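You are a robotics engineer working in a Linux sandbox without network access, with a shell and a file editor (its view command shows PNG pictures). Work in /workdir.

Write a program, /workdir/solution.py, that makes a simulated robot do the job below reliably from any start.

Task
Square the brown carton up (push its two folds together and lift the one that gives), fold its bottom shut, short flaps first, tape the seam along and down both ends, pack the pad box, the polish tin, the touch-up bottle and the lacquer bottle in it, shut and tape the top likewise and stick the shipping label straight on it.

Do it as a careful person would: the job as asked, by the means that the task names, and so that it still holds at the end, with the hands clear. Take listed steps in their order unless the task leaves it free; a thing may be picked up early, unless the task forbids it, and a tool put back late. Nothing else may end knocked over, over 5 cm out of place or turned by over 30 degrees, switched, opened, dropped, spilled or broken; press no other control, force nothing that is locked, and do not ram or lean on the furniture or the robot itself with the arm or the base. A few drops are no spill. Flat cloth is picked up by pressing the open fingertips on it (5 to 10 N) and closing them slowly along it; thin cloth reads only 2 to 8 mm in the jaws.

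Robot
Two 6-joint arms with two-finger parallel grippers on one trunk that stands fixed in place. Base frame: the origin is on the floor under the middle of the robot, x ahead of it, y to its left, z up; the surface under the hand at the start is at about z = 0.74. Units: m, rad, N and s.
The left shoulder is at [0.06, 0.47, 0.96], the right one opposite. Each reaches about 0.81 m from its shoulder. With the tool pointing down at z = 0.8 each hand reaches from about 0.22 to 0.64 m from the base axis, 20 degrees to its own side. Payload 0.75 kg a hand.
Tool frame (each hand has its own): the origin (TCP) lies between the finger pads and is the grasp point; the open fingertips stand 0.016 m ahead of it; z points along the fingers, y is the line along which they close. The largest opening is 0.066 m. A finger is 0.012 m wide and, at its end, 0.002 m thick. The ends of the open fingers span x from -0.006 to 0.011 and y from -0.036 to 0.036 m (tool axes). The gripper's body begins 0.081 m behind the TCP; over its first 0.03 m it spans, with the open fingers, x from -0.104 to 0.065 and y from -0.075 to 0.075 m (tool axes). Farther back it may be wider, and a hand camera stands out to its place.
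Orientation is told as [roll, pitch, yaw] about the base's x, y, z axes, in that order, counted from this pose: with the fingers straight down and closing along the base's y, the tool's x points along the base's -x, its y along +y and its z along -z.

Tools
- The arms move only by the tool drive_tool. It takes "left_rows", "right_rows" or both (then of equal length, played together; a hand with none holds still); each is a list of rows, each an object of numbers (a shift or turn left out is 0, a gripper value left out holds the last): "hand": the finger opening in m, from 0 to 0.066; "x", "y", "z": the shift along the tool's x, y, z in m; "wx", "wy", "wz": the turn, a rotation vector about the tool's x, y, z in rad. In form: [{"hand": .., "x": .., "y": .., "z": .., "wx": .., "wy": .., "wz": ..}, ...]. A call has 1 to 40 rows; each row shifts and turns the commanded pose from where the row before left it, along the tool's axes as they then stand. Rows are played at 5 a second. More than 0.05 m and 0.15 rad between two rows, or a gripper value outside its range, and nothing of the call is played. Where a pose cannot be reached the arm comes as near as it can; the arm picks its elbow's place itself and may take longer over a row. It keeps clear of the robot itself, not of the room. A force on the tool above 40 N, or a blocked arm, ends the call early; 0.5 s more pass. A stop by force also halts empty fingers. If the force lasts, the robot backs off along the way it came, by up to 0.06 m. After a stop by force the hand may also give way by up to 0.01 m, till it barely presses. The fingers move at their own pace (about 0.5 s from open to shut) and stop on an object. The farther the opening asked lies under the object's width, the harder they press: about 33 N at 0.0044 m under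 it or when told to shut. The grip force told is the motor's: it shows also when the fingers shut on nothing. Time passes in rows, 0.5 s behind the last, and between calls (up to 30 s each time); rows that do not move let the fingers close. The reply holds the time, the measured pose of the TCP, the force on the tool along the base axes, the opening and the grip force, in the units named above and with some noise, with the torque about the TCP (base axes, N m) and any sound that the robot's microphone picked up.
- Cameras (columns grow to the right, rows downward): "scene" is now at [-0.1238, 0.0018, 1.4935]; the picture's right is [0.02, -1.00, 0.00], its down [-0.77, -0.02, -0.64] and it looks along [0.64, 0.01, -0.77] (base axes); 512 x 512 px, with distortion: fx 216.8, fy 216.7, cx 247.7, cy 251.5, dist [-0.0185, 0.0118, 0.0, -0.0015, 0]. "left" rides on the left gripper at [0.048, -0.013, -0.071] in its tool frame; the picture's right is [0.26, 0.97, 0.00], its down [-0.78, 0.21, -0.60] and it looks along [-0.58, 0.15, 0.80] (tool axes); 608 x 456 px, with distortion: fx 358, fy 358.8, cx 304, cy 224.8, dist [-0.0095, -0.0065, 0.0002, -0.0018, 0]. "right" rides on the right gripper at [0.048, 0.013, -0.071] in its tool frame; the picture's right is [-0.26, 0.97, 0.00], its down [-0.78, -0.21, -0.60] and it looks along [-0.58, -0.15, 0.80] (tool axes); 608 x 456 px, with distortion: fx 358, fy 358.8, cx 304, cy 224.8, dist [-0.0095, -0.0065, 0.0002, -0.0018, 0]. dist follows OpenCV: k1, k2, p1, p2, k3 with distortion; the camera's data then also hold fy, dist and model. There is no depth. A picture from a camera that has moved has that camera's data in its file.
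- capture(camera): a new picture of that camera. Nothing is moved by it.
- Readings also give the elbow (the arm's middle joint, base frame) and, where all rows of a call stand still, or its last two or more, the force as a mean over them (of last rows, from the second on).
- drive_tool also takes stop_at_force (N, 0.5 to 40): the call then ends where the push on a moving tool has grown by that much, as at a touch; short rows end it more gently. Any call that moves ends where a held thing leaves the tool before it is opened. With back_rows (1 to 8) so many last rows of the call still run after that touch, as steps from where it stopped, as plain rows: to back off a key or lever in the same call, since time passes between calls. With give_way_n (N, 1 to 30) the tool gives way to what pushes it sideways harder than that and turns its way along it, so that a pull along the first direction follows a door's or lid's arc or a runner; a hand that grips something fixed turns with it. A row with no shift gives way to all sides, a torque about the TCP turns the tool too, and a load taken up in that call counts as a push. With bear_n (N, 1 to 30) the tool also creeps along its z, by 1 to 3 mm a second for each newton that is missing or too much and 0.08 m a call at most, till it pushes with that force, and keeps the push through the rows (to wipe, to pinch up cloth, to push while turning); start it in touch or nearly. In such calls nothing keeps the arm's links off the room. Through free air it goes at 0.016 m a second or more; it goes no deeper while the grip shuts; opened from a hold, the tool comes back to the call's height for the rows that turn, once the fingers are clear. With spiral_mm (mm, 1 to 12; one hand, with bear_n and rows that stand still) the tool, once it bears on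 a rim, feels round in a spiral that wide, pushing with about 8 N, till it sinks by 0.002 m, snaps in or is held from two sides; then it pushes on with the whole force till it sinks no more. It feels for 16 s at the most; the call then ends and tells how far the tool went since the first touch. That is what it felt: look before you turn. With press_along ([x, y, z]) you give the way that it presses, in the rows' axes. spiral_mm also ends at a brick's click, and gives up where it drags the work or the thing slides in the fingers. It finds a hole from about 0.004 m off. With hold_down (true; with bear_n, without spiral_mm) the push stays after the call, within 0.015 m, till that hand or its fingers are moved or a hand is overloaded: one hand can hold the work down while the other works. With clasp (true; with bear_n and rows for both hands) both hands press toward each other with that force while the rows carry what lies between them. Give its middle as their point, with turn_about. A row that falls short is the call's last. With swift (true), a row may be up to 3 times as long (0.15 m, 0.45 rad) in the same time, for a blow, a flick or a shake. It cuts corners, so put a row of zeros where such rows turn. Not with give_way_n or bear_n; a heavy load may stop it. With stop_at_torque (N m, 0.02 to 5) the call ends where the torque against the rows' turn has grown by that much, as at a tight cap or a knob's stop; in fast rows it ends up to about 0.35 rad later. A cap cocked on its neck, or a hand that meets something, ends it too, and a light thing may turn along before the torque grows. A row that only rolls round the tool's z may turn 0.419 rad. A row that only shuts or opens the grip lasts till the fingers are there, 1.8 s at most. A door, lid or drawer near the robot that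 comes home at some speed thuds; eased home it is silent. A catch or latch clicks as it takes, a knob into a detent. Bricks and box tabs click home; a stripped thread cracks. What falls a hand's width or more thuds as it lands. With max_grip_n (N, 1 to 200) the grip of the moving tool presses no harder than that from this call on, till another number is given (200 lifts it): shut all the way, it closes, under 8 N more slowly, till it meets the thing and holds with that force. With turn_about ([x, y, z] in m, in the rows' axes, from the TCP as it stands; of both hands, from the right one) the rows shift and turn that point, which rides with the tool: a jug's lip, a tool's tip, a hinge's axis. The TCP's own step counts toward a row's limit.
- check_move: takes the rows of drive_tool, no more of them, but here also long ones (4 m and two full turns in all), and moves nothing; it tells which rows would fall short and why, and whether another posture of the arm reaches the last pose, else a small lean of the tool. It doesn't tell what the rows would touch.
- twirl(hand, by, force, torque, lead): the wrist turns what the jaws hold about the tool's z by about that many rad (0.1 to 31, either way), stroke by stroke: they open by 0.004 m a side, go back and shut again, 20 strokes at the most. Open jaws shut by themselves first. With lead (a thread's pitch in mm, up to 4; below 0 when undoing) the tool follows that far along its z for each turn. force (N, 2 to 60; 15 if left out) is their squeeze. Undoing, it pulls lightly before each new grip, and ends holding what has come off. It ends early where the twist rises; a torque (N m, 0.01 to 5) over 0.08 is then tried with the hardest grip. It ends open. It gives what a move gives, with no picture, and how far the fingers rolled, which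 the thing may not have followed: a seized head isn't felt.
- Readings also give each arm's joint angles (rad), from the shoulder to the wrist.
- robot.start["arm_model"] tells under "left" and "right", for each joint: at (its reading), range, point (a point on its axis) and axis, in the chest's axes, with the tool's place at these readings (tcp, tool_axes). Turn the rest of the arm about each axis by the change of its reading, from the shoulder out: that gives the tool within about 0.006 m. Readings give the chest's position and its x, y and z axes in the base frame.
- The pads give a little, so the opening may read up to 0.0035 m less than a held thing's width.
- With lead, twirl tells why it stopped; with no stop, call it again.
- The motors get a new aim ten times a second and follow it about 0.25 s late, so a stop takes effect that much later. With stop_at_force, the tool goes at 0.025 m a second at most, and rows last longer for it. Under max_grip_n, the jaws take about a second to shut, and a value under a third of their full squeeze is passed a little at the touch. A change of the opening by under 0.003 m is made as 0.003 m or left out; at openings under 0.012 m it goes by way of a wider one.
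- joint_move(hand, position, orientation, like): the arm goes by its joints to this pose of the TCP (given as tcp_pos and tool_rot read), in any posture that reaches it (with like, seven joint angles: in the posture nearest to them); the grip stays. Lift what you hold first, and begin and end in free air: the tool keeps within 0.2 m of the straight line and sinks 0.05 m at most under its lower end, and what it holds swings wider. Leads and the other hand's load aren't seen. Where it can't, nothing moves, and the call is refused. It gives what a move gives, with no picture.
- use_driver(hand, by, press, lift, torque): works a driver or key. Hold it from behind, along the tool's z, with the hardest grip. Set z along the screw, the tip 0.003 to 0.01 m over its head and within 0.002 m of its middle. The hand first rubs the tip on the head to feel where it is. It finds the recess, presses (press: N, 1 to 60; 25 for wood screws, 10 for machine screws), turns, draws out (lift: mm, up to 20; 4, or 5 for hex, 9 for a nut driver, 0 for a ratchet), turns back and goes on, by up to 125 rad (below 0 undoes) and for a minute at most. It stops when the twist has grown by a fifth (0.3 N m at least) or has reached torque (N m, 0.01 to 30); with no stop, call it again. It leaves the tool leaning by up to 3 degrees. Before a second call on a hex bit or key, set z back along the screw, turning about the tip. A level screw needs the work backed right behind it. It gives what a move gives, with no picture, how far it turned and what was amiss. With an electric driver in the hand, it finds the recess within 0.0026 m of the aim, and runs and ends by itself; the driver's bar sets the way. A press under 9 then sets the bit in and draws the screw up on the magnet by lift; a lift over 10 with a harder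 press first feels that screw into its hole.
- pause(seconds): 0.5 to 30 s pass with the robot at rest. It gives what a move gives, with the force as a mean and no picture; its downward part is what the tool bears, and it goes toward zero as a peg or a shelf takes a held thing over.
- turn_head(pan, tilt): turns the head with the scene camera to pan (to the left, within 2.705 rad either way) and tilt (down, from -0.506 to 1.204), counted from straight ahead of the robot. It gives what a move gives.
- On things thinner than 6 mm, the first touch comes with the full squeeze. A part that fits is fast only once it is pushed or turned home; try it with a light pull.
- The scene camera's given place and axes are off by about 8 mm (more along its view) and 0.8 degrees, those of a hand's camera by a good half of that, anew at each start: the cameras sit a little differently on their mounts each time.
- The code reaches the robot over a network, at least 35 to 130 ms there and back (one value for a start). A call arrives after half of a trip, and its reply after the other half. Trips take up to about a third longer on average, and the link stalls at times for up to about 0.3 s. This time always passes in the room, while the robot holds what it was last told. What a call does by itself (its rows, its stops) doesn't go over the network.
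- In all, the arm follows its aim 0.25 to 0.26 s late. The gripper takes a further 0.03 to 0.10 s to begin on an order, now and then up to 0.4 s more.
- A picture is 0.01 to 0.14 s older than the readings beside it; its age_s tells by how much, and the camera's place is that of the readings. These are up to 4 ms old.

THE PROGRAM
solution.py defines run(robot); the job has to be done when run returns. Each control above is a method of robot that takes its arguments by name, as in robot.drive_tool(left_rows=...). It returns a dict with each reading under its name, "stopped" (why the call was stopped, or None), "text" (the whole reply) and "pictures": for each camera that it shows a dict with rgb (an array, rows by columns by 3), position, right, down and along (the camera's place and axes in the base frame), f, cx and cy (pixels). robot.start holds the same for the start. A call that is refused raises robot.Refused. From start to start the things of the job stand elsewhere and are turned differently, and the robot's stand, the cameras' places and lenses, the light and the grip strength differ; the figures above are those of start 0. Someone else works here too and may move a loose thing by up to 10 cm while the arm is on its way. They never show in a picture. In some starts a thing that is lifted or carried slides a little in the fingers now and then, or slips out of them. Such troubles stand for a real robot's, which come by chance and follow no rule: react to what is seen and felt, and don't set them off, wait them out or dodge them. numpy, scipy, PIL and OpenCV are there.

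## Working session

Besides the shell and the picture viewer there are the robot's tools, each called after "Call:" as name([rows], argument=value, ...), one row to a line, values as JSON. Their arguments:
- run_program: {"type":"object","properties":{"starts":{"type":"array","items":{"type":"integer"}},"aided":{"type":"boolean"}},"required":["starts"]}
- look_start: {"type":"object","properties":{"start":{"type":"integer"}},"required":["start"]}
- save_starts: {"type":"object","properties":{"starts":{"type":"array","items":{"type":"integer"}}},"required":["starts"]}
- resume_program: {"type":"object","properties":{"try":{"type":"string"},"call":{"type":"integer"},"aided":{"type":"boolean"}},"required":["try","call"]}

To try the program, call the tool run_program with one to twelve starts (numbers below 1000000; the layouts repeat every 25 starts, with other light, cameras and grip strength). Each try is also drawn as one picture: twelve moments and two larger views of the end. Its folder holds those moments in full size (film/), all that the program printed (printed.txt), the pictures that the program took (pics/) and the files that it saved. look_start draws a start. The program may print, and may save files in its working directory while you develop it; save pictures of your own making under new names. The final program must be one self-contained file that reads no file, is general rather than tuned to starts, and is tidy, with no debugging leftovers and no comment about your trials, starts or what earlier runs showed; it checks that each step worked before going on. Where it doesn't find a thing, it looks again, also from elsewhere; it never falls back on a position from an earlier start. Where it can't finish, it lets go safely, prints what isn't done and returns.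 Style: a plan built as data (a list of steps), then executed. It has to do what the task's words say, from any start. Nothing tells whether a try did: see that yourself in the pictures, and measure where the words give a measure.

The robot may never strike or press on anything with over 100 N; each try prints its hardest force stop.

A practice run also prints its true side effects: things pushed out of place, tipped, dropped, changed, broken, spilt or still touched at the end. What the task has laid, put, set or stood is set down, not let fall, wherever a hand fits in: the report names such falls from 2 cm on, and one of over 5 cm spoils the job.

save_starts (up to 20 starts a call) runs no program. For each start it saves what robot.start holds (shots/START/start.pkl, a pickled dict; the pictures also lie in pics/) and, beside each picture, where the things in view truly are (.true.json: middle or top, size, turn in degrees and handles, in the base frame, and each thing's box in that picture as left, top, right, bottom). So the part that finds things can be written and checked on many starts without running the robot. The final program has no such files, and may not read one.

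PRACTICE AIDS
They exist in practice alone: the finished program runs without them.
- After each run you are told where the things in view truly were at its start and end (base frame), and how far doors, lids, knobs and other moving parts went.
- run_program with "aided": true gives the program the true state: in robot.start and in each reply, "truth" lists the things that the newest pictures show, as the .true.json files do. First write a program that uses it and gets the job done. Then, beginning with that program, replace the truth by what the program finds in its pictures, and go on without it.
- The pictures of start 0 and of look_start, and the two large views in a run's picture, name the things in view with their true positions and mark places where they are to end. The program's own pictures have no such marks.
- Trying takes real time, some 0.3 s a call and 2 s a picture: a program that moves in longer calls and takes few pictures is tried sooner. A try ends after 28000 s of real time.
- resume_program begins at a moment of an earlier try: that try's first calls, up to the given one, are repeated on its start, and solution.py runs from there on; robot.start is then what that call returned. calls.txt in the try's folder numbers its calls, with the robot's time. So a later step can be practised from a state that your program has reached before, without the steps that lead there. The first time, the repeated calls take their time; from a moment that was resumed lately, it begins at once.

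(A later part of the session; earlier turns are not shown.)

```bash
cd /workdir && grep -E '^     \.|bend_flaps|LOOK' runs/082_start10/log.txt | sed -E 's/c\([-0-9 ]*\) y[-0-9]+//' | cut -c1-170; for d in runs/081_start*; do echo ${d##*start} $(grep -E 'bend_flaps -75' $d/log.txt | head -2 | sed -E 's/.*,0,6 //; s/(lb|rb|fb|kb)=(8[5-9]|9[0-9]) //g; s/c\([-0-9 ]*\) y[-0-9]+//; s/op.*//' | tr '\n' '|' | cut -c1-220); done
```

```text
   LOOK #325 c6 (340 11 912) y41.0 [91  0  0  0  2] | true lw=90 mid(344 12 861)  t90
     . #333 c10 0 lw=90 mid(344 12 861)  t90 l tip (-1 42 77) F[ 0 -1  6] r tip (0 -43 78) F[4 1 5]
     . #335 c11 3 lw=90 mid(344 12 861)  t90 l tip (0 42 57) F[ 0 -2  5] r tip (1 -42 59) F[6 0 8]
   #335 c11 bend_flaps 2.16,0.055,0.02,0 lw=90 mid(344 12 861)  t90 | miss (1 -1 3) (0 2 5) op (66 66) 
     . #337 c12 0 kb=-3 lw=90 mid(344 12 861)  t90 l tip (0 42 55) F[0 3 6] r tip (1 -41 56) F[11  1 11]
     . #339 c13 0 fb=-1 kb=-5 lw=90 mid(344 12 861)  t90 l tip (0 43 55) F[2 8 1] r tip (0 -42 53) F[13  1 11]
     . #341 c14 0 fb=-2 kb=-7 lw=90 mid(344 12 861)  t90 l tip (0 43 55) F[1 7 2] r tip (-2 -43 52) F[-14   1   1]
     . #343 c15 0 fb=-9 kb=-10 lw=88 mid(342 12 861)  t90 l tip (0 54 55) F[ -4 -16   1] r tip (-3 -45 52) F[2 4 3]
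     . #345 c16 3 fb=-16 kb=-18 lw=88 mid(342 12 861)  t90 l tip (0 67 57) F[ -3 -15  -1] r tip (-4 -57 51) F[-12   5  -1]
     . #347 c17 6 fb=-26 kb=-32 lw=88 mid(342 12 861)  t90 l tip (0 81 51) F[ -4 -15  -1] r tip (-3 -76 46) F[-18   5  -2]
     . #349 c18 9 fb=-37 kb=-41 lw=88 mid(342 12 861)  t90 l tip (0 93 44) F[ -3 -14  -1] r tip (-3 -88 39) F[4 6 8]
     . #351 c19 12 fb=-46 kb=-64 lw=88 mid(342 14 861)  t90 l tip (-1 100 38) F[-1 -8  4] r tip (-3 -101 29) F[12  3  9]
     . #353 c20 15 fb=-51 ft=10 kb=-81 kt=-1 lw=87 mid(332 22 861)  t90 l tip (-1 106 26) F[ 1 -2  6] r tip (-4 -111 19) F[8 3 8]
     . #355 c21 18 fb=-24 kb=-41 lw=87 mid(312 43 872)  t80 l tip (0 112 10) F[1 3 1] r tip (-4 -122 6) F[2 0 5]
     . #357 c22 21 fb=-24 kb=-41 lw=87 mid(311 44 873)  t79 l tip (0 113 6) F[1 6 0] r tip (-4 -122 3) F[0 0 3]
   #357 c22 bend_flaps -75,0.041,0,6 fb=-24 kb=-41 lw=87 mid(311 44 873)  t79 | miss (-3 3 -8) (6 -12 -11) op (66 66) 
   #358 c22 bend_flaps wait fb=-24 kb=-41 lw=87 mid(311 44 873)  t79 | miss (-3 3 -9) (6 -12 -12) op (66 66) 
     . #360 c23 0 fb=-24 kb=-41 lw=87 mid(317 38 869)  t83 l tip (0 108 23) F[-3 -9 -1] r tip (-3 -117 15) F[-8  1 -5]
     . #362 c24 3 fb=-23 kb=-40 lw=87 mid(323 31 864)  t88 l tip (0 97 38) F[-1  0 -7] r tip (-3 -102 30) F[-2 -1 -5]
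     . #364 c25 6 fb=-23 kb=-37 lw=87 mid(326 28 862)  t90 l tip (0 87 53) F[ 3 10 -3] r tip (-3 -90 44) F[ 4 -1 -6]
     . #366 c26 9 fb=-23 kb=-36 lw=87 mid(322 32 865)  t87 l tip (0 80 63) F[ 0  0 -3] r tip (-2 -82 63) F[12  0 -2]
     . #368 c27 12 fb=-23 kb=-36 lw=87 mid(330 22 861)  t90 l tip (-1 75 82) F[ 0 -2 -6] r tip (-1 -80 77) F[ 0  1 -6]
     . #370 c28 15 fb=-23 kb=-36 lw=87 mid(330 22 861)  t90 l tip (-1 74 93) F[ 0 -1 -7] r tip (-2 -78 91) F[-9 -1 -7]
   #370 c28 bend_flaps -30,0.085,0.04,0 fb=-23 kb=-36 lw=87 mid(330 22 861)  t90 | miss (-1 0 -3) (2 -5 -5) op (66 66) 
   LOOK #375 c31 (327 22 912) y41.3 [ 88   1 -26   0 -36] | true fb=-23 kb=-36 lw=87 mid(330 22 861)  t90
0 fb=-79 kb=-75 lw=87 mid(342 14 861) t90 | miss (-1 1 -2) (5 -6 5) |ft=-83 kt=-79 lw=87 mid(346 3 792) t90 | miss (-2 2 -2) (1 -3 -3) |
10 fb=-22 kb=-39 lw=87 mid(306 48 873) t79 | miss (-3 5 -9) (9 -11 -10) |fb=-23 kb=-39 lw=90 mid(308 62 871) t81 | miss (-4 5 -8) (7 -6 1) |
11 fb=-79 ft=4 kb=-89 lw=87 mid(340 15 861) t90 | miss (0 3 -3) (5 -6 -8) |ft=-85 kt=-80 lw=87 mid(347 -1 792) t90 | miss (1 6 -3) (4 -6 -4) |
13 fb=-83 ft=1 kb=-77 lw=90 mid(338 13 861) t90 | miss (-1 2 -4) (1 1 0) |ft=-77 kt=-83 lw=89 mid(346 1 792) t90 | miss (-1 2 -4) (2 -1 0) |
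16 fb=-80 kb=-80 lw=88 mid(337 8 861) t90 | miss (-2 2 -2) (1 -2 -2) |ft=-79 kt=-83 lw=87 mid(340 -5 792) t90 | miss (-2 3 -4) (2 -3 -1) |
17 fb=-82 kb=-88 lw=89 mid(346 13 861) t90 | miss (-3 2 -4) (4 -3 -7) |ft=-87 kt=-84 lw=87 mid(351 -2 792) t90 | miss (0 1 -6) (2 -5 -6) |
21 fb=-84 kb=-87 lw=87 mid(340 16 861) t90 | miss (-2 3 -5) (5 -6 -5) |ft=-88 kt=-85 lw=92 mid(349 3 792) t90 | miss (-2 3 -5) (1 -2 -7) |
22 fb=-80 kb=-82 lw=89 mid(342 12 861) t90 | miss (-1 2 -3) (3 -1 -3) |ft=-85 kt=-81 lw=88 mid(347 -2 792) t90 | miss (-2 2 -4) (2 -2 -5) |
3 fb=-82 kb=-83 lw=87 mid(346 10 861) t90 | miss (-1 1 -4) (0 -2 -3) |ft=-90 kt=-83 lw=87 mid(349 -4 792) t90 | miss (-3 3 -5) (5 -6 -9) |
5 fb=-84 ft=2 kb=-87 lw=87 mid(339 19 861) t90 | miss (-1 3 -6) (5 -7 -5) |
8 fb=-87 ft=1 kb=-87 lw=89 mid(344 8 861) t90 | miss (-3 3 -7) (5 -5 -5) |ft=-89 kt=-85 lw=88 mid(347 -8 792) t90 | miss (-4 3 -5) (2 -5 -7) |
9 fb=-83 kb=-87 lw=88 mid(340 9 861) t90 | miss (-3 3 -4) (3 -3 -6) |ft=-83 kt=-82 lw=87 mid(346 -1 792) t90 | miss (-2 2 -4) (3 -4 -2) |
```

```bash
cd /workdir && wc -l src/*.py && cat dev/exp.py
```

```text
   288 src/a_base.py
   329 src/b_drive.py
   359 src/c_see.py
   339 src/c_things.py
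   186 src/d_flat.py
   218 src/e_box.py
   206 src/f_tape.py
   219 src/g_goods.py
   122 src/h_label.py
   108 src/i_plan.py
  2374 total
RESUME=(81,10,314); TRIES=1; UNTIL="spread the bottom's long flaps"
SPLIT=['bend_flaps']
def ex():
    job=JOB[0]; b=job.body; T=b.robot.T; o=[]
    for s,k in (('left','c_front_bottom_flap'),('right','c_back_bottom_flap')):
        tip=b.tool(s).at(TIP_MIDDLE,0,TIP); o.append('%s tip %s F%s'%(s[0],mm(job.carton.local(tip)),np.round(job.carton.R.T@b.reply[s+'_ft_force']).astype(int)))
    return carton_truth()+' '+' '.join(o)
EXTRA[0]=ex
stepwise(3,('scene',))
```

```bash
cd /workdir && cat src/a_base.py src/b_drive.py
```

```text
"""Makes up a flat carton, tapes it, packs it and labels it, with two arms and three cameras.

Lengths are in metres and forces in newtons. Joint angles are in radians, all other angles in degrees.
"""
import itertools
import math
from collections import namedtuple
from functools import partial

import cv2
import numpy as np
from scipy.optimize import least_squares
from scipy.spatial.transform import Rotation

SIDES = ('left', 'right')
OTHER = {'left': 'right', 'right': 'left'}
INWARD = {'left': -1.0, 'right': 1.0}       # the way along y from each arm to the robot's middle
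TABLE, DECK = 0.74, 0.83                    # the heights of the table and of the robot's deck
WIDE = 0.066                                # the fingers' largest opening
ZERO = np.zeros(3)
UP = np.array([0.0, 0.0, 1.0])


class Failure(Exception):
    """A step did not do what it was meant to."""


def require(condition, complaint):
    if not condition:
        raise Failure(complaint)


# ---------------------------------------------------------------- geometry

def vec(*values):
    return np.array(values, float)


def norm(v):
    return float(np.linalg.norm(v))


def unit(v):
    return np.asarray(v, float) / norm(v)


def sin(degrees):
    return math.sin(math.radians(degrees))


def cos(degrees):
    return math.cos(math.radians(degrees))


def heading(azimuth):
    return vec(cos(azimuth), sin(azimuth), 0)


def azimuth_of(v):
    return math.degrees(math.atan2(v[1], v[0]))


def wrap(degrees, period=360):
    return (degrees + period / 2) % period - period / 2


def rot_y(radians):
    c, s = math.cos(radians), math.sin(radians)
    return np.array([[c, 0, s], [0, 1, 0], [-s, 0, c]])


def rot_z(radians):
    c, s = math.cos(radians), math.sin(radians)
    return np.array([[c, -s, 0], [s, c, 0], [0, 0, 1]])


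def yawed(degrees):
    return rot_z(math.radians(degrees))


def turn(rotation_vector):
    return cv2.Rodrigues(np.asarray(rotation_vector, float))[0]


def turn_about(axis, degrees):
    return turn(unit(axis) * math.radians(degrees))


def turn_between(first, second):
    """The rotation vector from one set of axes to another, in the first."""
    return Rotation.from_matrix(first.T @ second).as_rotvec()


def axes_from(z, x):
    z = unit(z)
    x = unit(x - z * np.dot(x, z))
    return np.c_[x, np.cross(z, x), z]


def leaning(toward, lean):
    """Tool axes with the fingers down and pointing `lean` degrees toward a level direction.

    The bulky side of the hand (its -x) faces that direction too.
    """
    return axes_from(toward * sin(lean) - UP * cos(lean), -toward * cos(lean) - UP * sin(lean))


class Frame(namedtuple('Frame', 'p R')):
    """A place and three axes."""

    def at(self, *local):
        return self.p + self.R @ vec(*local)

    def place(self, points):
        return self.p + np.asarray(points, float) @ self.R.T

    def local(self, points):
        return (np.asarray(points, float) - self.p) @ self.R

    def __mul__(self, other):
        return Frame(self.place(other.p), self.R @ other.R)

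    def moved(self, shift, angle=0.0):
        """Shifted along the base's axes and turned about the vertical."""
        return Frame(self.p + shift, yawed(angle) @ self.R)

    @property
    def is_upright(self):
        return self.R[2, 2] > 0.9

    @property
    def inverse(self):
        return Frame(self.local(ZERO), self.R.T)

    @property
    def yaw(self):
        return azimuth_of(self.R[:, 0])


def level(x, y, z, yaw):
    return Frame(vec(x, y, z), yawed(yaw))


Block = namedtuple('Block', 'frame half')


def block(frame, xs, ys, zs):
    """The block that spans these ranges along a frame's axes."""
    span = np.array([xs, ys, zs], float)
    return Block(Frame(frame.place(span.mean(1)), frame.R), np.abs(span[:, 1] - span[:, 0]) / 2)


# ---------------------------------------------------------------- the arms' build

BASE = Frame(ZERO, np.eye(3))
HAND_DOWN = np.diag([-1.0, 1.0, -1.0])
SHOULDER = {'left': vec(0.06, 0.47, 0.96), 'right': vec(0.06, -0.47, 0.96)}
UPPER_ARM, ELBOW_OFFSET, FOREARM, HAND = math.hypot(0.3, 0.06), math.atan2(0.06, 0.3), 0.3, 0.1997
JOINT_LOW = vec(-3.054, -1.815, 0.3, -3.054, -1.8326, -3.054)     # the elbow is kept a little bent
JOINT_HIGH = vec(3.054, 1.2217, 3.1067, 3.054, 2.199, 3.054)
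TIP = 0.016                                                     # the fingertips, ahead of the TCP
TIP_BACK, TIP_MIDDLE, TIP_FRONT = -0.005, 0.001, 0.008          # and their span along the tool's x

# How far a joint stays behind its aim: by friction, under the arm's weight, and under a torque.
FRICTION = vec(0.0022, 0.003, 0.006, 0.0035, 0.004, 0.0025)
FRICTION_BY_LOAD = vec(0, 0.0017, 0, 0, 0, 0)
SAG = vec(0, 0.0031, 0.0026, 0.011, 0, 0)
STIFFNESS = vec(70, 420, 360, 60, 70, 12)

Posture = namedtuple('Posture', 'tool elbow wrist pivots axes')


def posture(side, q):
    sign, shoulder = INWARD[side], SHOULDER[side]
    base = rot_z(sign * q[0])
    elbow = shoulder + base @ rot_y(q[1] + ELBOW_OFFSET)[:, 2] * UPPER_ARM
    forearm = base @ rot_y(q[1] + q[2]) @ rot_z(sign * q[3])
    wrist = elbow + forearm[:, 2] * FOREARM
    R = forearm @ rot_y(q[4]) @ rot_z(sign * q[5])
    axes = np.array([sign * UP, base[:, 1], base[:, 1], sign * forearm[:, 2], forearm[:, 1], sign * R[:, 2]])
    pivots = np.array([shoulder, shoulder, elbow, wrist, wrist, wrist])
    return Posture(Frame(wrist + R[:, 2] * HAND, R), elbow, wrist, pivots, axes)


def joint_choices(side, tool):
    """The joint angles that put the tool there: with the wrist bent either way, or none if it is too far."""
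    sign = INWARD[side]
    reach = tool.p - tool.R[:, 2] * HAND - SHOULDER[side]
    bend = (reach @ reach - UPPER_ARM ** 2 - FOREARM ** 2) / (2 * UPPER_ARM * FOREARM)
    if abs(bend) > 1:
        return []
    bend = math.acos(bend)
    swing = math.atan2(reach[1], reach[0])
    slope = math.atan2(math.hypot(*reach[:2]), reach[2])
    slope -= math.atan2(FOREARM * math.sin(bend), UPPER_ARM + FOREARM * math.cos(bend))
    M = (rot_z(swing) @ rot_y(slope + bend)).T @ tool.R
    arm = sign * swing, slope - ELBOW_OFFSET, bend + ELBOW_OFFSET
    return [vec(*arm, sign * math.atan2(way * M[1, 2], way * M[0, 2]), way * math.acos(np.clip(M[2, 2], -1, 1)),
                sign * math.atan2(way * M[2, 1], -way * M[2, 0])) for way in (1, -1)]


def joints_near(side, tool, q):
    return min(joint_choices(side, tool), key=lambda choice: np.abs(choice - q).max(), default=None)


def leeway(q):
    """How far the joints are from their ends; below zero where they cannot be set so."""
    return -1.0 if q is None else float(min((q - JOINT_LOW).min(), (JOINT_HIGH - q).min()))


def trace(side, tools, q):
    """The joint angles for a run of tool poses, going on from q; None where the arm cannot follow."""
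    track = []
    for tool in tools:
        before, q = q, joints_near(side, tool, q)
        if leeway(q) <= 0 or np.abs(q - before).max() > 1.2:
            return None
        track.append(q)
    return track


def best_start(side, tools):
    """The joint angles to begin a run of tool poses with, and the least leeway that the run then has."""
    best, best_score, best_leeway = None, -math.inf, -1.0
    for q in joint_choices(side, tools[0]):
        track = trace(side, tools, q)
        if track:
            least = min(map(leeway, track))
            score = min(least, 0.25) - 0.02 * abs(q[3])
            if score > best_score:
                best, best_score, best_leeway = q, score, least
    return best, best_leeway


def misreading(side, read):
    """What the true joint angles exceed those read by, for a unit of each of an arm's nine errors.

    These are an angle at each joint and a shift of the whole hand.
    """
    _, _, wrist, pivots, axes = posture(side, read)
    by_arm = np.linalg.inv(np.cross(axes[:3], wrist - pivots[:3]).T)
    by_wrist = -np.linalg.solve(axes[3:] @ axes[3:].T + 0.002 * np.eye(3), axes[3:] @ axes[:3].T @ by_arm)
    return np.c_[np.eye(6), np.r_[by_arm, by_wrist]]


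def joint_torques(arm_posture, point, force):
    return (np.cross(point - arm_posture.pivots, force) * arm_posture.axes).sum(1)


def weight_torques(arm_posture):
    tool, elbow, wrist, pivots, _ = arm_posture
    links = ((0.8, pivots[0] + (elbow - pivots[0]) * 0.68), (0.32, elbow + (wrist - elbow) * 0.35),
             (0.41, elbow + (wrist - elbow) * 0.8), (0.12, tool.at(0, 0, -0.155)), (0.6, tool.at(-0.015, 0, -0.095)))
    return sum(joint_torques(arm_posture, middle, -9.81 * mass * UP) * (np.arange(6) <= last)
               for last, (mass, middle) in enumerate(links, 1))


def hand_balls(opening):
    """Balls (x, y, z, radius, in tool axes) that fill out the fingers, the gripper and its cameras."""
    finger = ((0.001, 0.002, 0.008, 0.008), (0.003, 0.005, -0.01, 0.012),
              (0.003, 0.01, -0.035, 0.018), (-0.002, 0.014, -0.065, 0.026))
    balls = [(x, way * (opening / 2 + y), z, radius) for way in (-1, 1) for x, y, z, radius in finger]
    balls += [(0, y, -0.099, 0.026) for y in (-0.056, -0.019, 0.019, 0.056)]
    balls += [(0.046, 0, -0.08, 0.026), (-0.08, 0, -0.106, 0.033), (-0.045, 0, -0.135, 0.03),
              (0, 0, -0.135, 0.04), (0, 0, -0.17, 0.038), (0, 0, -0.2, 0.042)]
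    return np.array(balls)


def arm_balls(side, q, on_hand):
    """The balls of a whole arm in the base frame; `on_hand` are those that ride with the tool."""
    tool, elbow, wrist, _, _ = posture(side, q)
    shares = np.linspace(0.16, 1, 6)[:, None]
    links = np.r_[wrist + (elbow - wrist) * shares, elbow + (SHOULDER[side] - elbow) * shares[:3]]
    return np.r_[np.c_[tool.place(on_hand[:, :3]), on_hand[:, 3]], np.c_[links, np.full(len(links), 0.045)]]


def gaps_to_blocks(balls, blocks):
    """For each block, how far the nearest ball is from it."""
    middles, axes, halves = (np.array(part) for part in zip(*((b.frame.p, b.frame.R, b.half) for b in blocks)))
    over = np.abs((balls[None, :, :3] - middles[:, None]) @ axes) - halves[:, None]
    return (np.linalg.norm(np.maximum(over, 0), axis=2) + np.minimum(over.max(2), 0) - balls[:, 3]).min(1)


def gap_between(first, second):
    apart = np.linalg.norm(first[:, None, :3] - second[None, :, :3], axis=2)
    return (apart - first[:, None, 3] - second[None, :, 3]).min()


# ---------------------------------------------------------------- moving the arms

# Where the tool is to be, how its fingers stand (None: as they are) and what it is to push with.
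Way = namedtuple('Way', 'p R opening force', defaults=(None, ZERO))

# What a hand holds: the balls that fill it out, its mass and middle, and the point that it works with.
Load = namedtuple('Load', 'balls mass middle point', defaults=(0.0, ZERO, ZERO))
EMPTY = Load(np.zeros((0, 4)))

FIXTURES = [block(BASE, (0, 2), (-2, 2), (TABLE - 0.1, TABLE)),         # the table
            block(BASE, (-0.4, 0.19), (-0.62, 0.62), (0.79, DECK)),     # the robot's deck
            block(BASE, (-0.1, 0.16), (0.37, 0.57), (DECK, 0.92)),      # the arms' feet
            block(BASE, (-0.1, 0.16), (-0.57, -0.37), (DECK, 0.92)),
            block(BASE, (-0.3, -0.06), (-0.08, 0.08), (DECK, 1.6))]     # the head's post
CLEARANCE = 0.025
STRAIGHT = 0.15                 # rows cannot steer a wrist that is bent by less


def fingertips_at(point, R, corner=TIP_MIDDLE, opening=None, force=ZERO):
    return Way(point - R @ vec(corner, 0, TIP), R, opening, force)


def raised(way, height):
    return way._replace(p=way.p + UP * height)


def rows_between(first, second, step):
    """How many rows the move from one way to another takes."""
    return max(norm(second.p - first.p) / step, norm(turn_between(first.R, second.R)) / min(0.12, 8 * step))


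def ways_through(side, pose, keys):
    return [pose(side, *key) for a, b in zip(keys, keys[1:]) for key in np.linspace(a, b, 13)]


class Arm:
    """One arm: where it is meant to be, and the aim that gets its soft, misread joints there."""

    def __init__(self, side, reply):
        self.side = side
        self.errors = np.zeros(9)       # of its readings
        self.load = EMPTY
        self.opening = WIDE
        self.restart(reply)

    def restart(self, reply):
        """Takes the arm as it stands; its aim is no longer known exactly."""
        self.aim = self.read_tool(reply)
        self.q = self.true_joints(reply)
        self.slack = np.zeros(6)        # which way each joint last moved
        self.trim = np.zeros(6)
        self.force = ZERO
        self.aim_known = False

    def read_tool(self, reply):
        R = Rotation.from_euler('xyz', reply[self.side + '_tool_rot']).as_matrix() @ HAND_DOWN
        return Frame(vec(*reply[self.side + '_tcp_pos']), R)

    def read_joints(self, reply):
        rough = np.delete(vec(*reply[self.side + '_joint angles']), 2)
        fine = joints_near(self.side, self.read_tool(reply), rough)
        return fine if fine is not None and np.abs(fine - rough).max() < 0.05 else rough

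    def as_true(self, read):
        return read + misreading(self.side, read) @ self.errors

    def as_read(self, q):
        read = q - self.errors[:6]
        for _ in range(2):
            read = q - misreading(self.side, read) @ self.errors
        return read

    def true_joints(self, reply):
        return self.as_true(self.read_joints(reply))

    @property
    def way(self):
        return Way(*posture(self.side, self.q).tool)

    def balls(self, q=None, opening=None):
        on_hand = np.r_[hand_balls(self.opening if opening is None else opening), self.load.balls]
        return arm_balls(self.side, self.q if q is None else q, on_hand)

    def advance(self, q, force):
        """Goes on to the next joint angles and returns the aim for them."""
        now = posture(self.side, q)
        weight = weight_torques(now)
        friction = FRICTION + FRICTION_BY_LOAD * np.abs(weight)
        self.slack = np.clip(self.slack + 2 * (q - self.q) / friction, -1, 1)
        self.q, self.force = q, force
        torque = joint_torques(now, now.tool.place(self.load.point), force)
        torque += joint_torques(now, now.tool.place(self.load.middle), 9.81 * self.load.mass * UP)
        lead = self.slack * friction - SAG * weight + torque / STIFFNESS + self.trim
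        self.aim = posture(self.side, self.as_read(q) + lead).tool
        return self.aim


class Body:
    """Both arms, moved in true coordinates and round the things on the table."""

    def __init__(self, robot):
        self.robot = robot
        self.reply = robot.start
        self.arms = {side: Arm(side, self.reply) for side in SIDES}
        self.things = {}                # name: the blocks that it takes up
        self.sounds = []
        self.at_rest = True
        self.random = np.random.default_rng(0)

    # readings

    def tool(self, side):
        return posture(side, self.arms[side].true_joints(self.reply)).tool

    def miss(self, side):
        """From where the tool is meant to be to where it is."""
        return self.tool(side).p - self.arms[side].way.p

    def opening(self, side):
        return self.reply[side + '_opening']

    def order(self, control, **arguments):
        """Calls one of the robot's controls; a call that is refused, stopped or falls short is a failure."""
        try:
            reply = getattr(self.robot, control)(**arguments)
        except self.robot.Refused as refusal:
            trouble = str(refusal)
        else:
            self.reply, self.at_rest = reply, control == 'pause'
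            for line in reply['text'].splitlines():
                if line.startswith('heard:'):
                    self.sounds += [sound.strip() for sound in line[6:].split(',')]
            trouble = reply['stopped'] or ('out of reach' in reply['text'] and 'a hand fell short')
        if trouble:
            for arm in self.arms.values():
                arm.restart(self.reply)
            raise Failure(trouble)

    # moves that are given row by row

    def play(self, tracks, **options):
        """Plays, for each side, a list of (joint angles, opening, force)."""
        length = max(len(track) for track in tracks.values())
        rows = {side: [] for side in tracks}
        for i in range(length):
            steps = {}
            for side, track in tracks.items():
                arm, (q, opening, force) = self.arms[side], track[min(i, len(track) - 1)]
                before = arm.aim
                after = arm.advance(q, force)
                steps[side] = before.R, after.p - before.p, turn_between(before.R, after.R), opening
            parts = 1 + int(max(max(norm(shift) / 0.048, norm(spin) / 0.145) for _, shift, spin, _ in steps.values()))
            for side, (R, shift, spin, opening) in steps.items():
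                for part in range(parts):
                    values = np.r_[shift @ R @ turn(spin * part / parts), spin] / parts
                    rows[side].append(dict(zip(('x', 'y', 'z', 'wx', 'wy', 'wz'), values.tolist())))
                    if opening is not None:
                        rows[side][-1]['hand'] = self.arms[side].opening = float(opening)
        for first in range(0, len(rows[side]), 40):
            self.order('drive_tool', **{s + '_rows': r[first:first + 40] for s, r in rows.items()}, **options)

    def follow(self, ways, **options):
        """Plays, for each side, a list of ways, one a row."""
        tracks = {}
        for side, track in ways.items():
            joints = trace(side, track, self.arms[side].q)
            require(joints, f'the {side} hand cannot reach')
            tracks[side] = [(q, way.opening, way.force) for q, way in zip(joints, track)]
        self.play(tracks, **options)

    def sweep(self, sides, pose, keys, step=0.008):
        """Moves through `pose(side, *key)` as its numbers run evenly from key to key."""
        keys = [vec(*key) for key in keys]
        between, joints = [], {side: [self.arms[side].q] for side in sides}
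        for first, last in zip(keys, keys[1:]):
            count = 1
            for side in sides:
                ways = [pose(side, *key) for key in np.linspace(first, last, 13)]
                joints[side] = trace(side, ways, joints[side][-1])
                require(joints[side], f'the {side} hand cannot reach')
                count = max(count, sum(rows_between(a, b, step) for a, b in zip(ways, ways[1:])),
                            norm(ways[-1].force - ways[0].force) / 2.5,
                            12 * np.abs(np.diff(joints[side], axis=0)).max() / 0.2)
            between += list(np.linspace(first, last, math.ceil(count - 0.01) + 1)[1:])
        self.follow({side: [pose(side, *key) for key in between] for side in sides})

    def glide(self, goals, step=0.02, **options):
        """Moves each side's tool in a straight line to its way."""
        starts = {side: self.arms[side].way._replace(force=self.arms[side].force) for side in goals}
        count = max(max(rows_between(starts[s], goals[s], step), norm(goals[s].force - starts[s].force) / 4, 1)
                    for s in goals)
        shares = np.linspace(0, 1, math.ceil(count - 0.01) + 1)[1:]
        self.follow({side: [Way(a.p + (b.p - a.p) * k, a.R @ turn(turn_between(a.R, b.R) * k), b.opening,
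                                a.force + (b.force - a.force) * k) for k in shares]
                     for side, a, b in ((s, starts[s], goals[s]) for s in goals)}, **options)

    def shift(self, side, by, step=0.02):
        way = self.arms[side].way
        self.glide({side: way._replace(p=way.p + by)}, step)

    def grip(self, side, opening, **options):
        arm = self.arms[side]
        self.play({side: [(arm.q, opening, arm.force)] * 4}, **options)

    def wait(self, seconds):
        self.order('pause', seconds=seconds)

    def settle(self, *sides):
        """Works off what the joints still lack; for hands in free air."""
        for _ in range(3):
            tracks = {}
            for side in sides:
                arm = self.arms[side]
                lack = arm.q - arm.true_joints(self.reply)
                if norm(self.miss(side)) > 0.0012 or np.abs(lack).max() > 0.012:
                    slack = np.where(np.abs(lack) > 0.002, np.sign(lack), arm.slack)
                    arm.trim = np.clip(arm.trim + lack * (slack * arm.slack > 0), -0.02, 0.02)
                    arm.slack = slack
                    tracks[side] = [(arm.q, None, arm.force)] * 2
            if not tracks:
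                return
            self.play(tracks)

    # moves through free air

    def blocks(self, ignore=()):
        return FIXTURES + [b for name, blocks in self.things.items() if name not in ignore for b in blocks]

    def room(self, side, q, opening=None, ignore=()):
        """The gaps from an arm, set so, to all blocks and to the other arm."""
        balls = self.arms[side].balls(q, opening)
        return np.r_[gaps_to_blocks(balls, self.blocks(ignore)), gap_between(balls, self.arms[OTHER[side]].balls())]

    def route(self, side, goal, opening):
        """Joint angles to pass through on a free way to `goal`."""
        start = self.arms[side].q
        ends = [(self.room(side, q, opening), posture(side, q).tool.p) for q in (start, goal)]

        def is_free(a, b):
            for q in np.linspace(a, b, 3 + int(np.abs(b - a).max() / 0.04))[1:-1]:
                place = posture(side, q).tool.p
                needed = np.minimum(*(gaps + 0.15 * norm(place - end) for gaps, end in ends)) - 0.004
                if (self.room(side, q, opening) < np.minimum(needed, CLEARANCE)).any():
                    return False
            return True

        def nearby(q, spread):
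            tool = posture(side, q).tool
            moved = tool.p + UP * self.random.uniform(0, 0.2) - tool.R[:, 2] * self.random.uniform(0, 0.06)
            found = joints_near(side, Frame(moved + self.random.normal(0, spread, 3), tool.R), q)
            usable = leeway(found) > 0.03 and np.abs(found - q).max() < 1.5
            return found if usable else np.clip(q + self.random.normal(0, 4 * spread, 6), JOINT_LOW, JOINT_HIGH)

        if is_free(start, goal):
            return [goal]
        for spread in np.linspace(0.005, 0.15, 400):
            path = [start, nearby(start, spread), nearby((start + goal) / 2, spread), nearby(goal, spread), goal]
            if all(is_free(a, b) for a, b in zip(path, path[1:])):
                for i in (2, 1, 1):
                    if i + 1 < len(path) and is_free(path[i - 1], path[i + 1]):
                        del path[i]
                return path[1:]
        raise Failure(f'no free way for the {side} arm')

    def jump(self, side, q):
        """Goes a short way by the joints. The aim is given in absolute terms, so rows count from a known pose again."""
        arm = self.arms[side]
        arm.trim = np.zeros(6)
        aim = arm.advance(q, ZERO)
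        orientation = Rotation.from_matrix(aim.R @ HAND_DOWN).as_euler('xyz')
        self.order('joint_move', hand=side, position=aim.p.tolist(), orientation=orientation.tolist(),
                   like=np.insert(arm.as_read(q), 2, 0).tolist())
        arm.aim_known = True

    def anchor(self):
        for side, arm in self.arms.items():
            if not arm.aim_known:
                self.jump(side, arm.q)

    def track_to(self, side, ways, step):
        arm, way = self.arms[side], ways[0]
        goal, _ = best_start(side, ways)
        require(goal is not None, f'the {side} hand cannot reach')
        path = [arm.q] + self.route(side, goal, max(arm.opening, way.opening or 0))
        track = []
        for a, b in zip(path, path[1:]):
            tools = [posture(side, q).tool for q in np.linspace(a, b, 11)]
            count = max(10 * max(rows_between(u, v, step) for u, v in zip(tools, tools[1:])), np.abs(b - a).max() / 0.15)
            track += [(q, way.opening, ZERO) for q in np.linspace(a, b, 2 + int(count))[1:]]
        return track

    def straight_rows(self, side, track):
        """For each row of a track, whether the wrist is straight at its start or its end."""
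        bends = np.abs([self.arms[side].q[4]] + [q[4] for q, _, _ in track])
        return np.minimum(bends[1:], bends[:-1]) < STRAIGHT

    def go_together(self, tracks):
        """Whether both arms can play their tracks at the same time."""
        gaps = [gap_between(*(self.arms[s].balls(t[min(i, len(t) - 1)][0], WIDE) for s, t in tracks.items()))
                for i in range(max(map(len, tracks.values())))]
        return (min(gaps) >= min(CLEARANCE, gaps[0] - 0.004, gaps[-1] - 0.004)
                and not any(self.straight_rows(side, track).any() for side, track in tracks.items()))

    def travel(self, goals, step=0.035):
        """Takes each side's tool through free air to the first of its ways, in a posture that suits them all."""
        self.anchor()
        for side in goals:
            self.arms[side].trim = np.zeros(6)
        if len(goals) == 2 and self.go_together(tracks := {s: self.track_to(s, ways, step) for s, ways in goals.items()}):
            self.play(tracks)
            return
        for side, ways in goals.items():
            track = self.track_to(side, ways, step)
            for straight, group in itertools.groupby(zip(self.straight_rows(side, track), track), lambda pair: pair[0]):
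                rows = [row for _, row in group]
                for q, _, _ in reversed(rows[::-5]) if straight else ():
                    self.jump(side, q)
                self.play({side: rows[-1:] if straight else rows})

    def approach(self, sides, pose, *runs):
        """Travels to where these runs of keys begin."""
        keys = [key for run in runs for key in run]
        self.travel({side: ways_through(side, pose, keys) for side in sides})

    def rest(self, *sides):
        """Takes hands up and to their own side, out of the other's and the head's way."""
        self.travel({side: [Way(vec(0.3, -0.42 * INWARD[side], 1.06), HAND_DOWN)] for side in sides})
```

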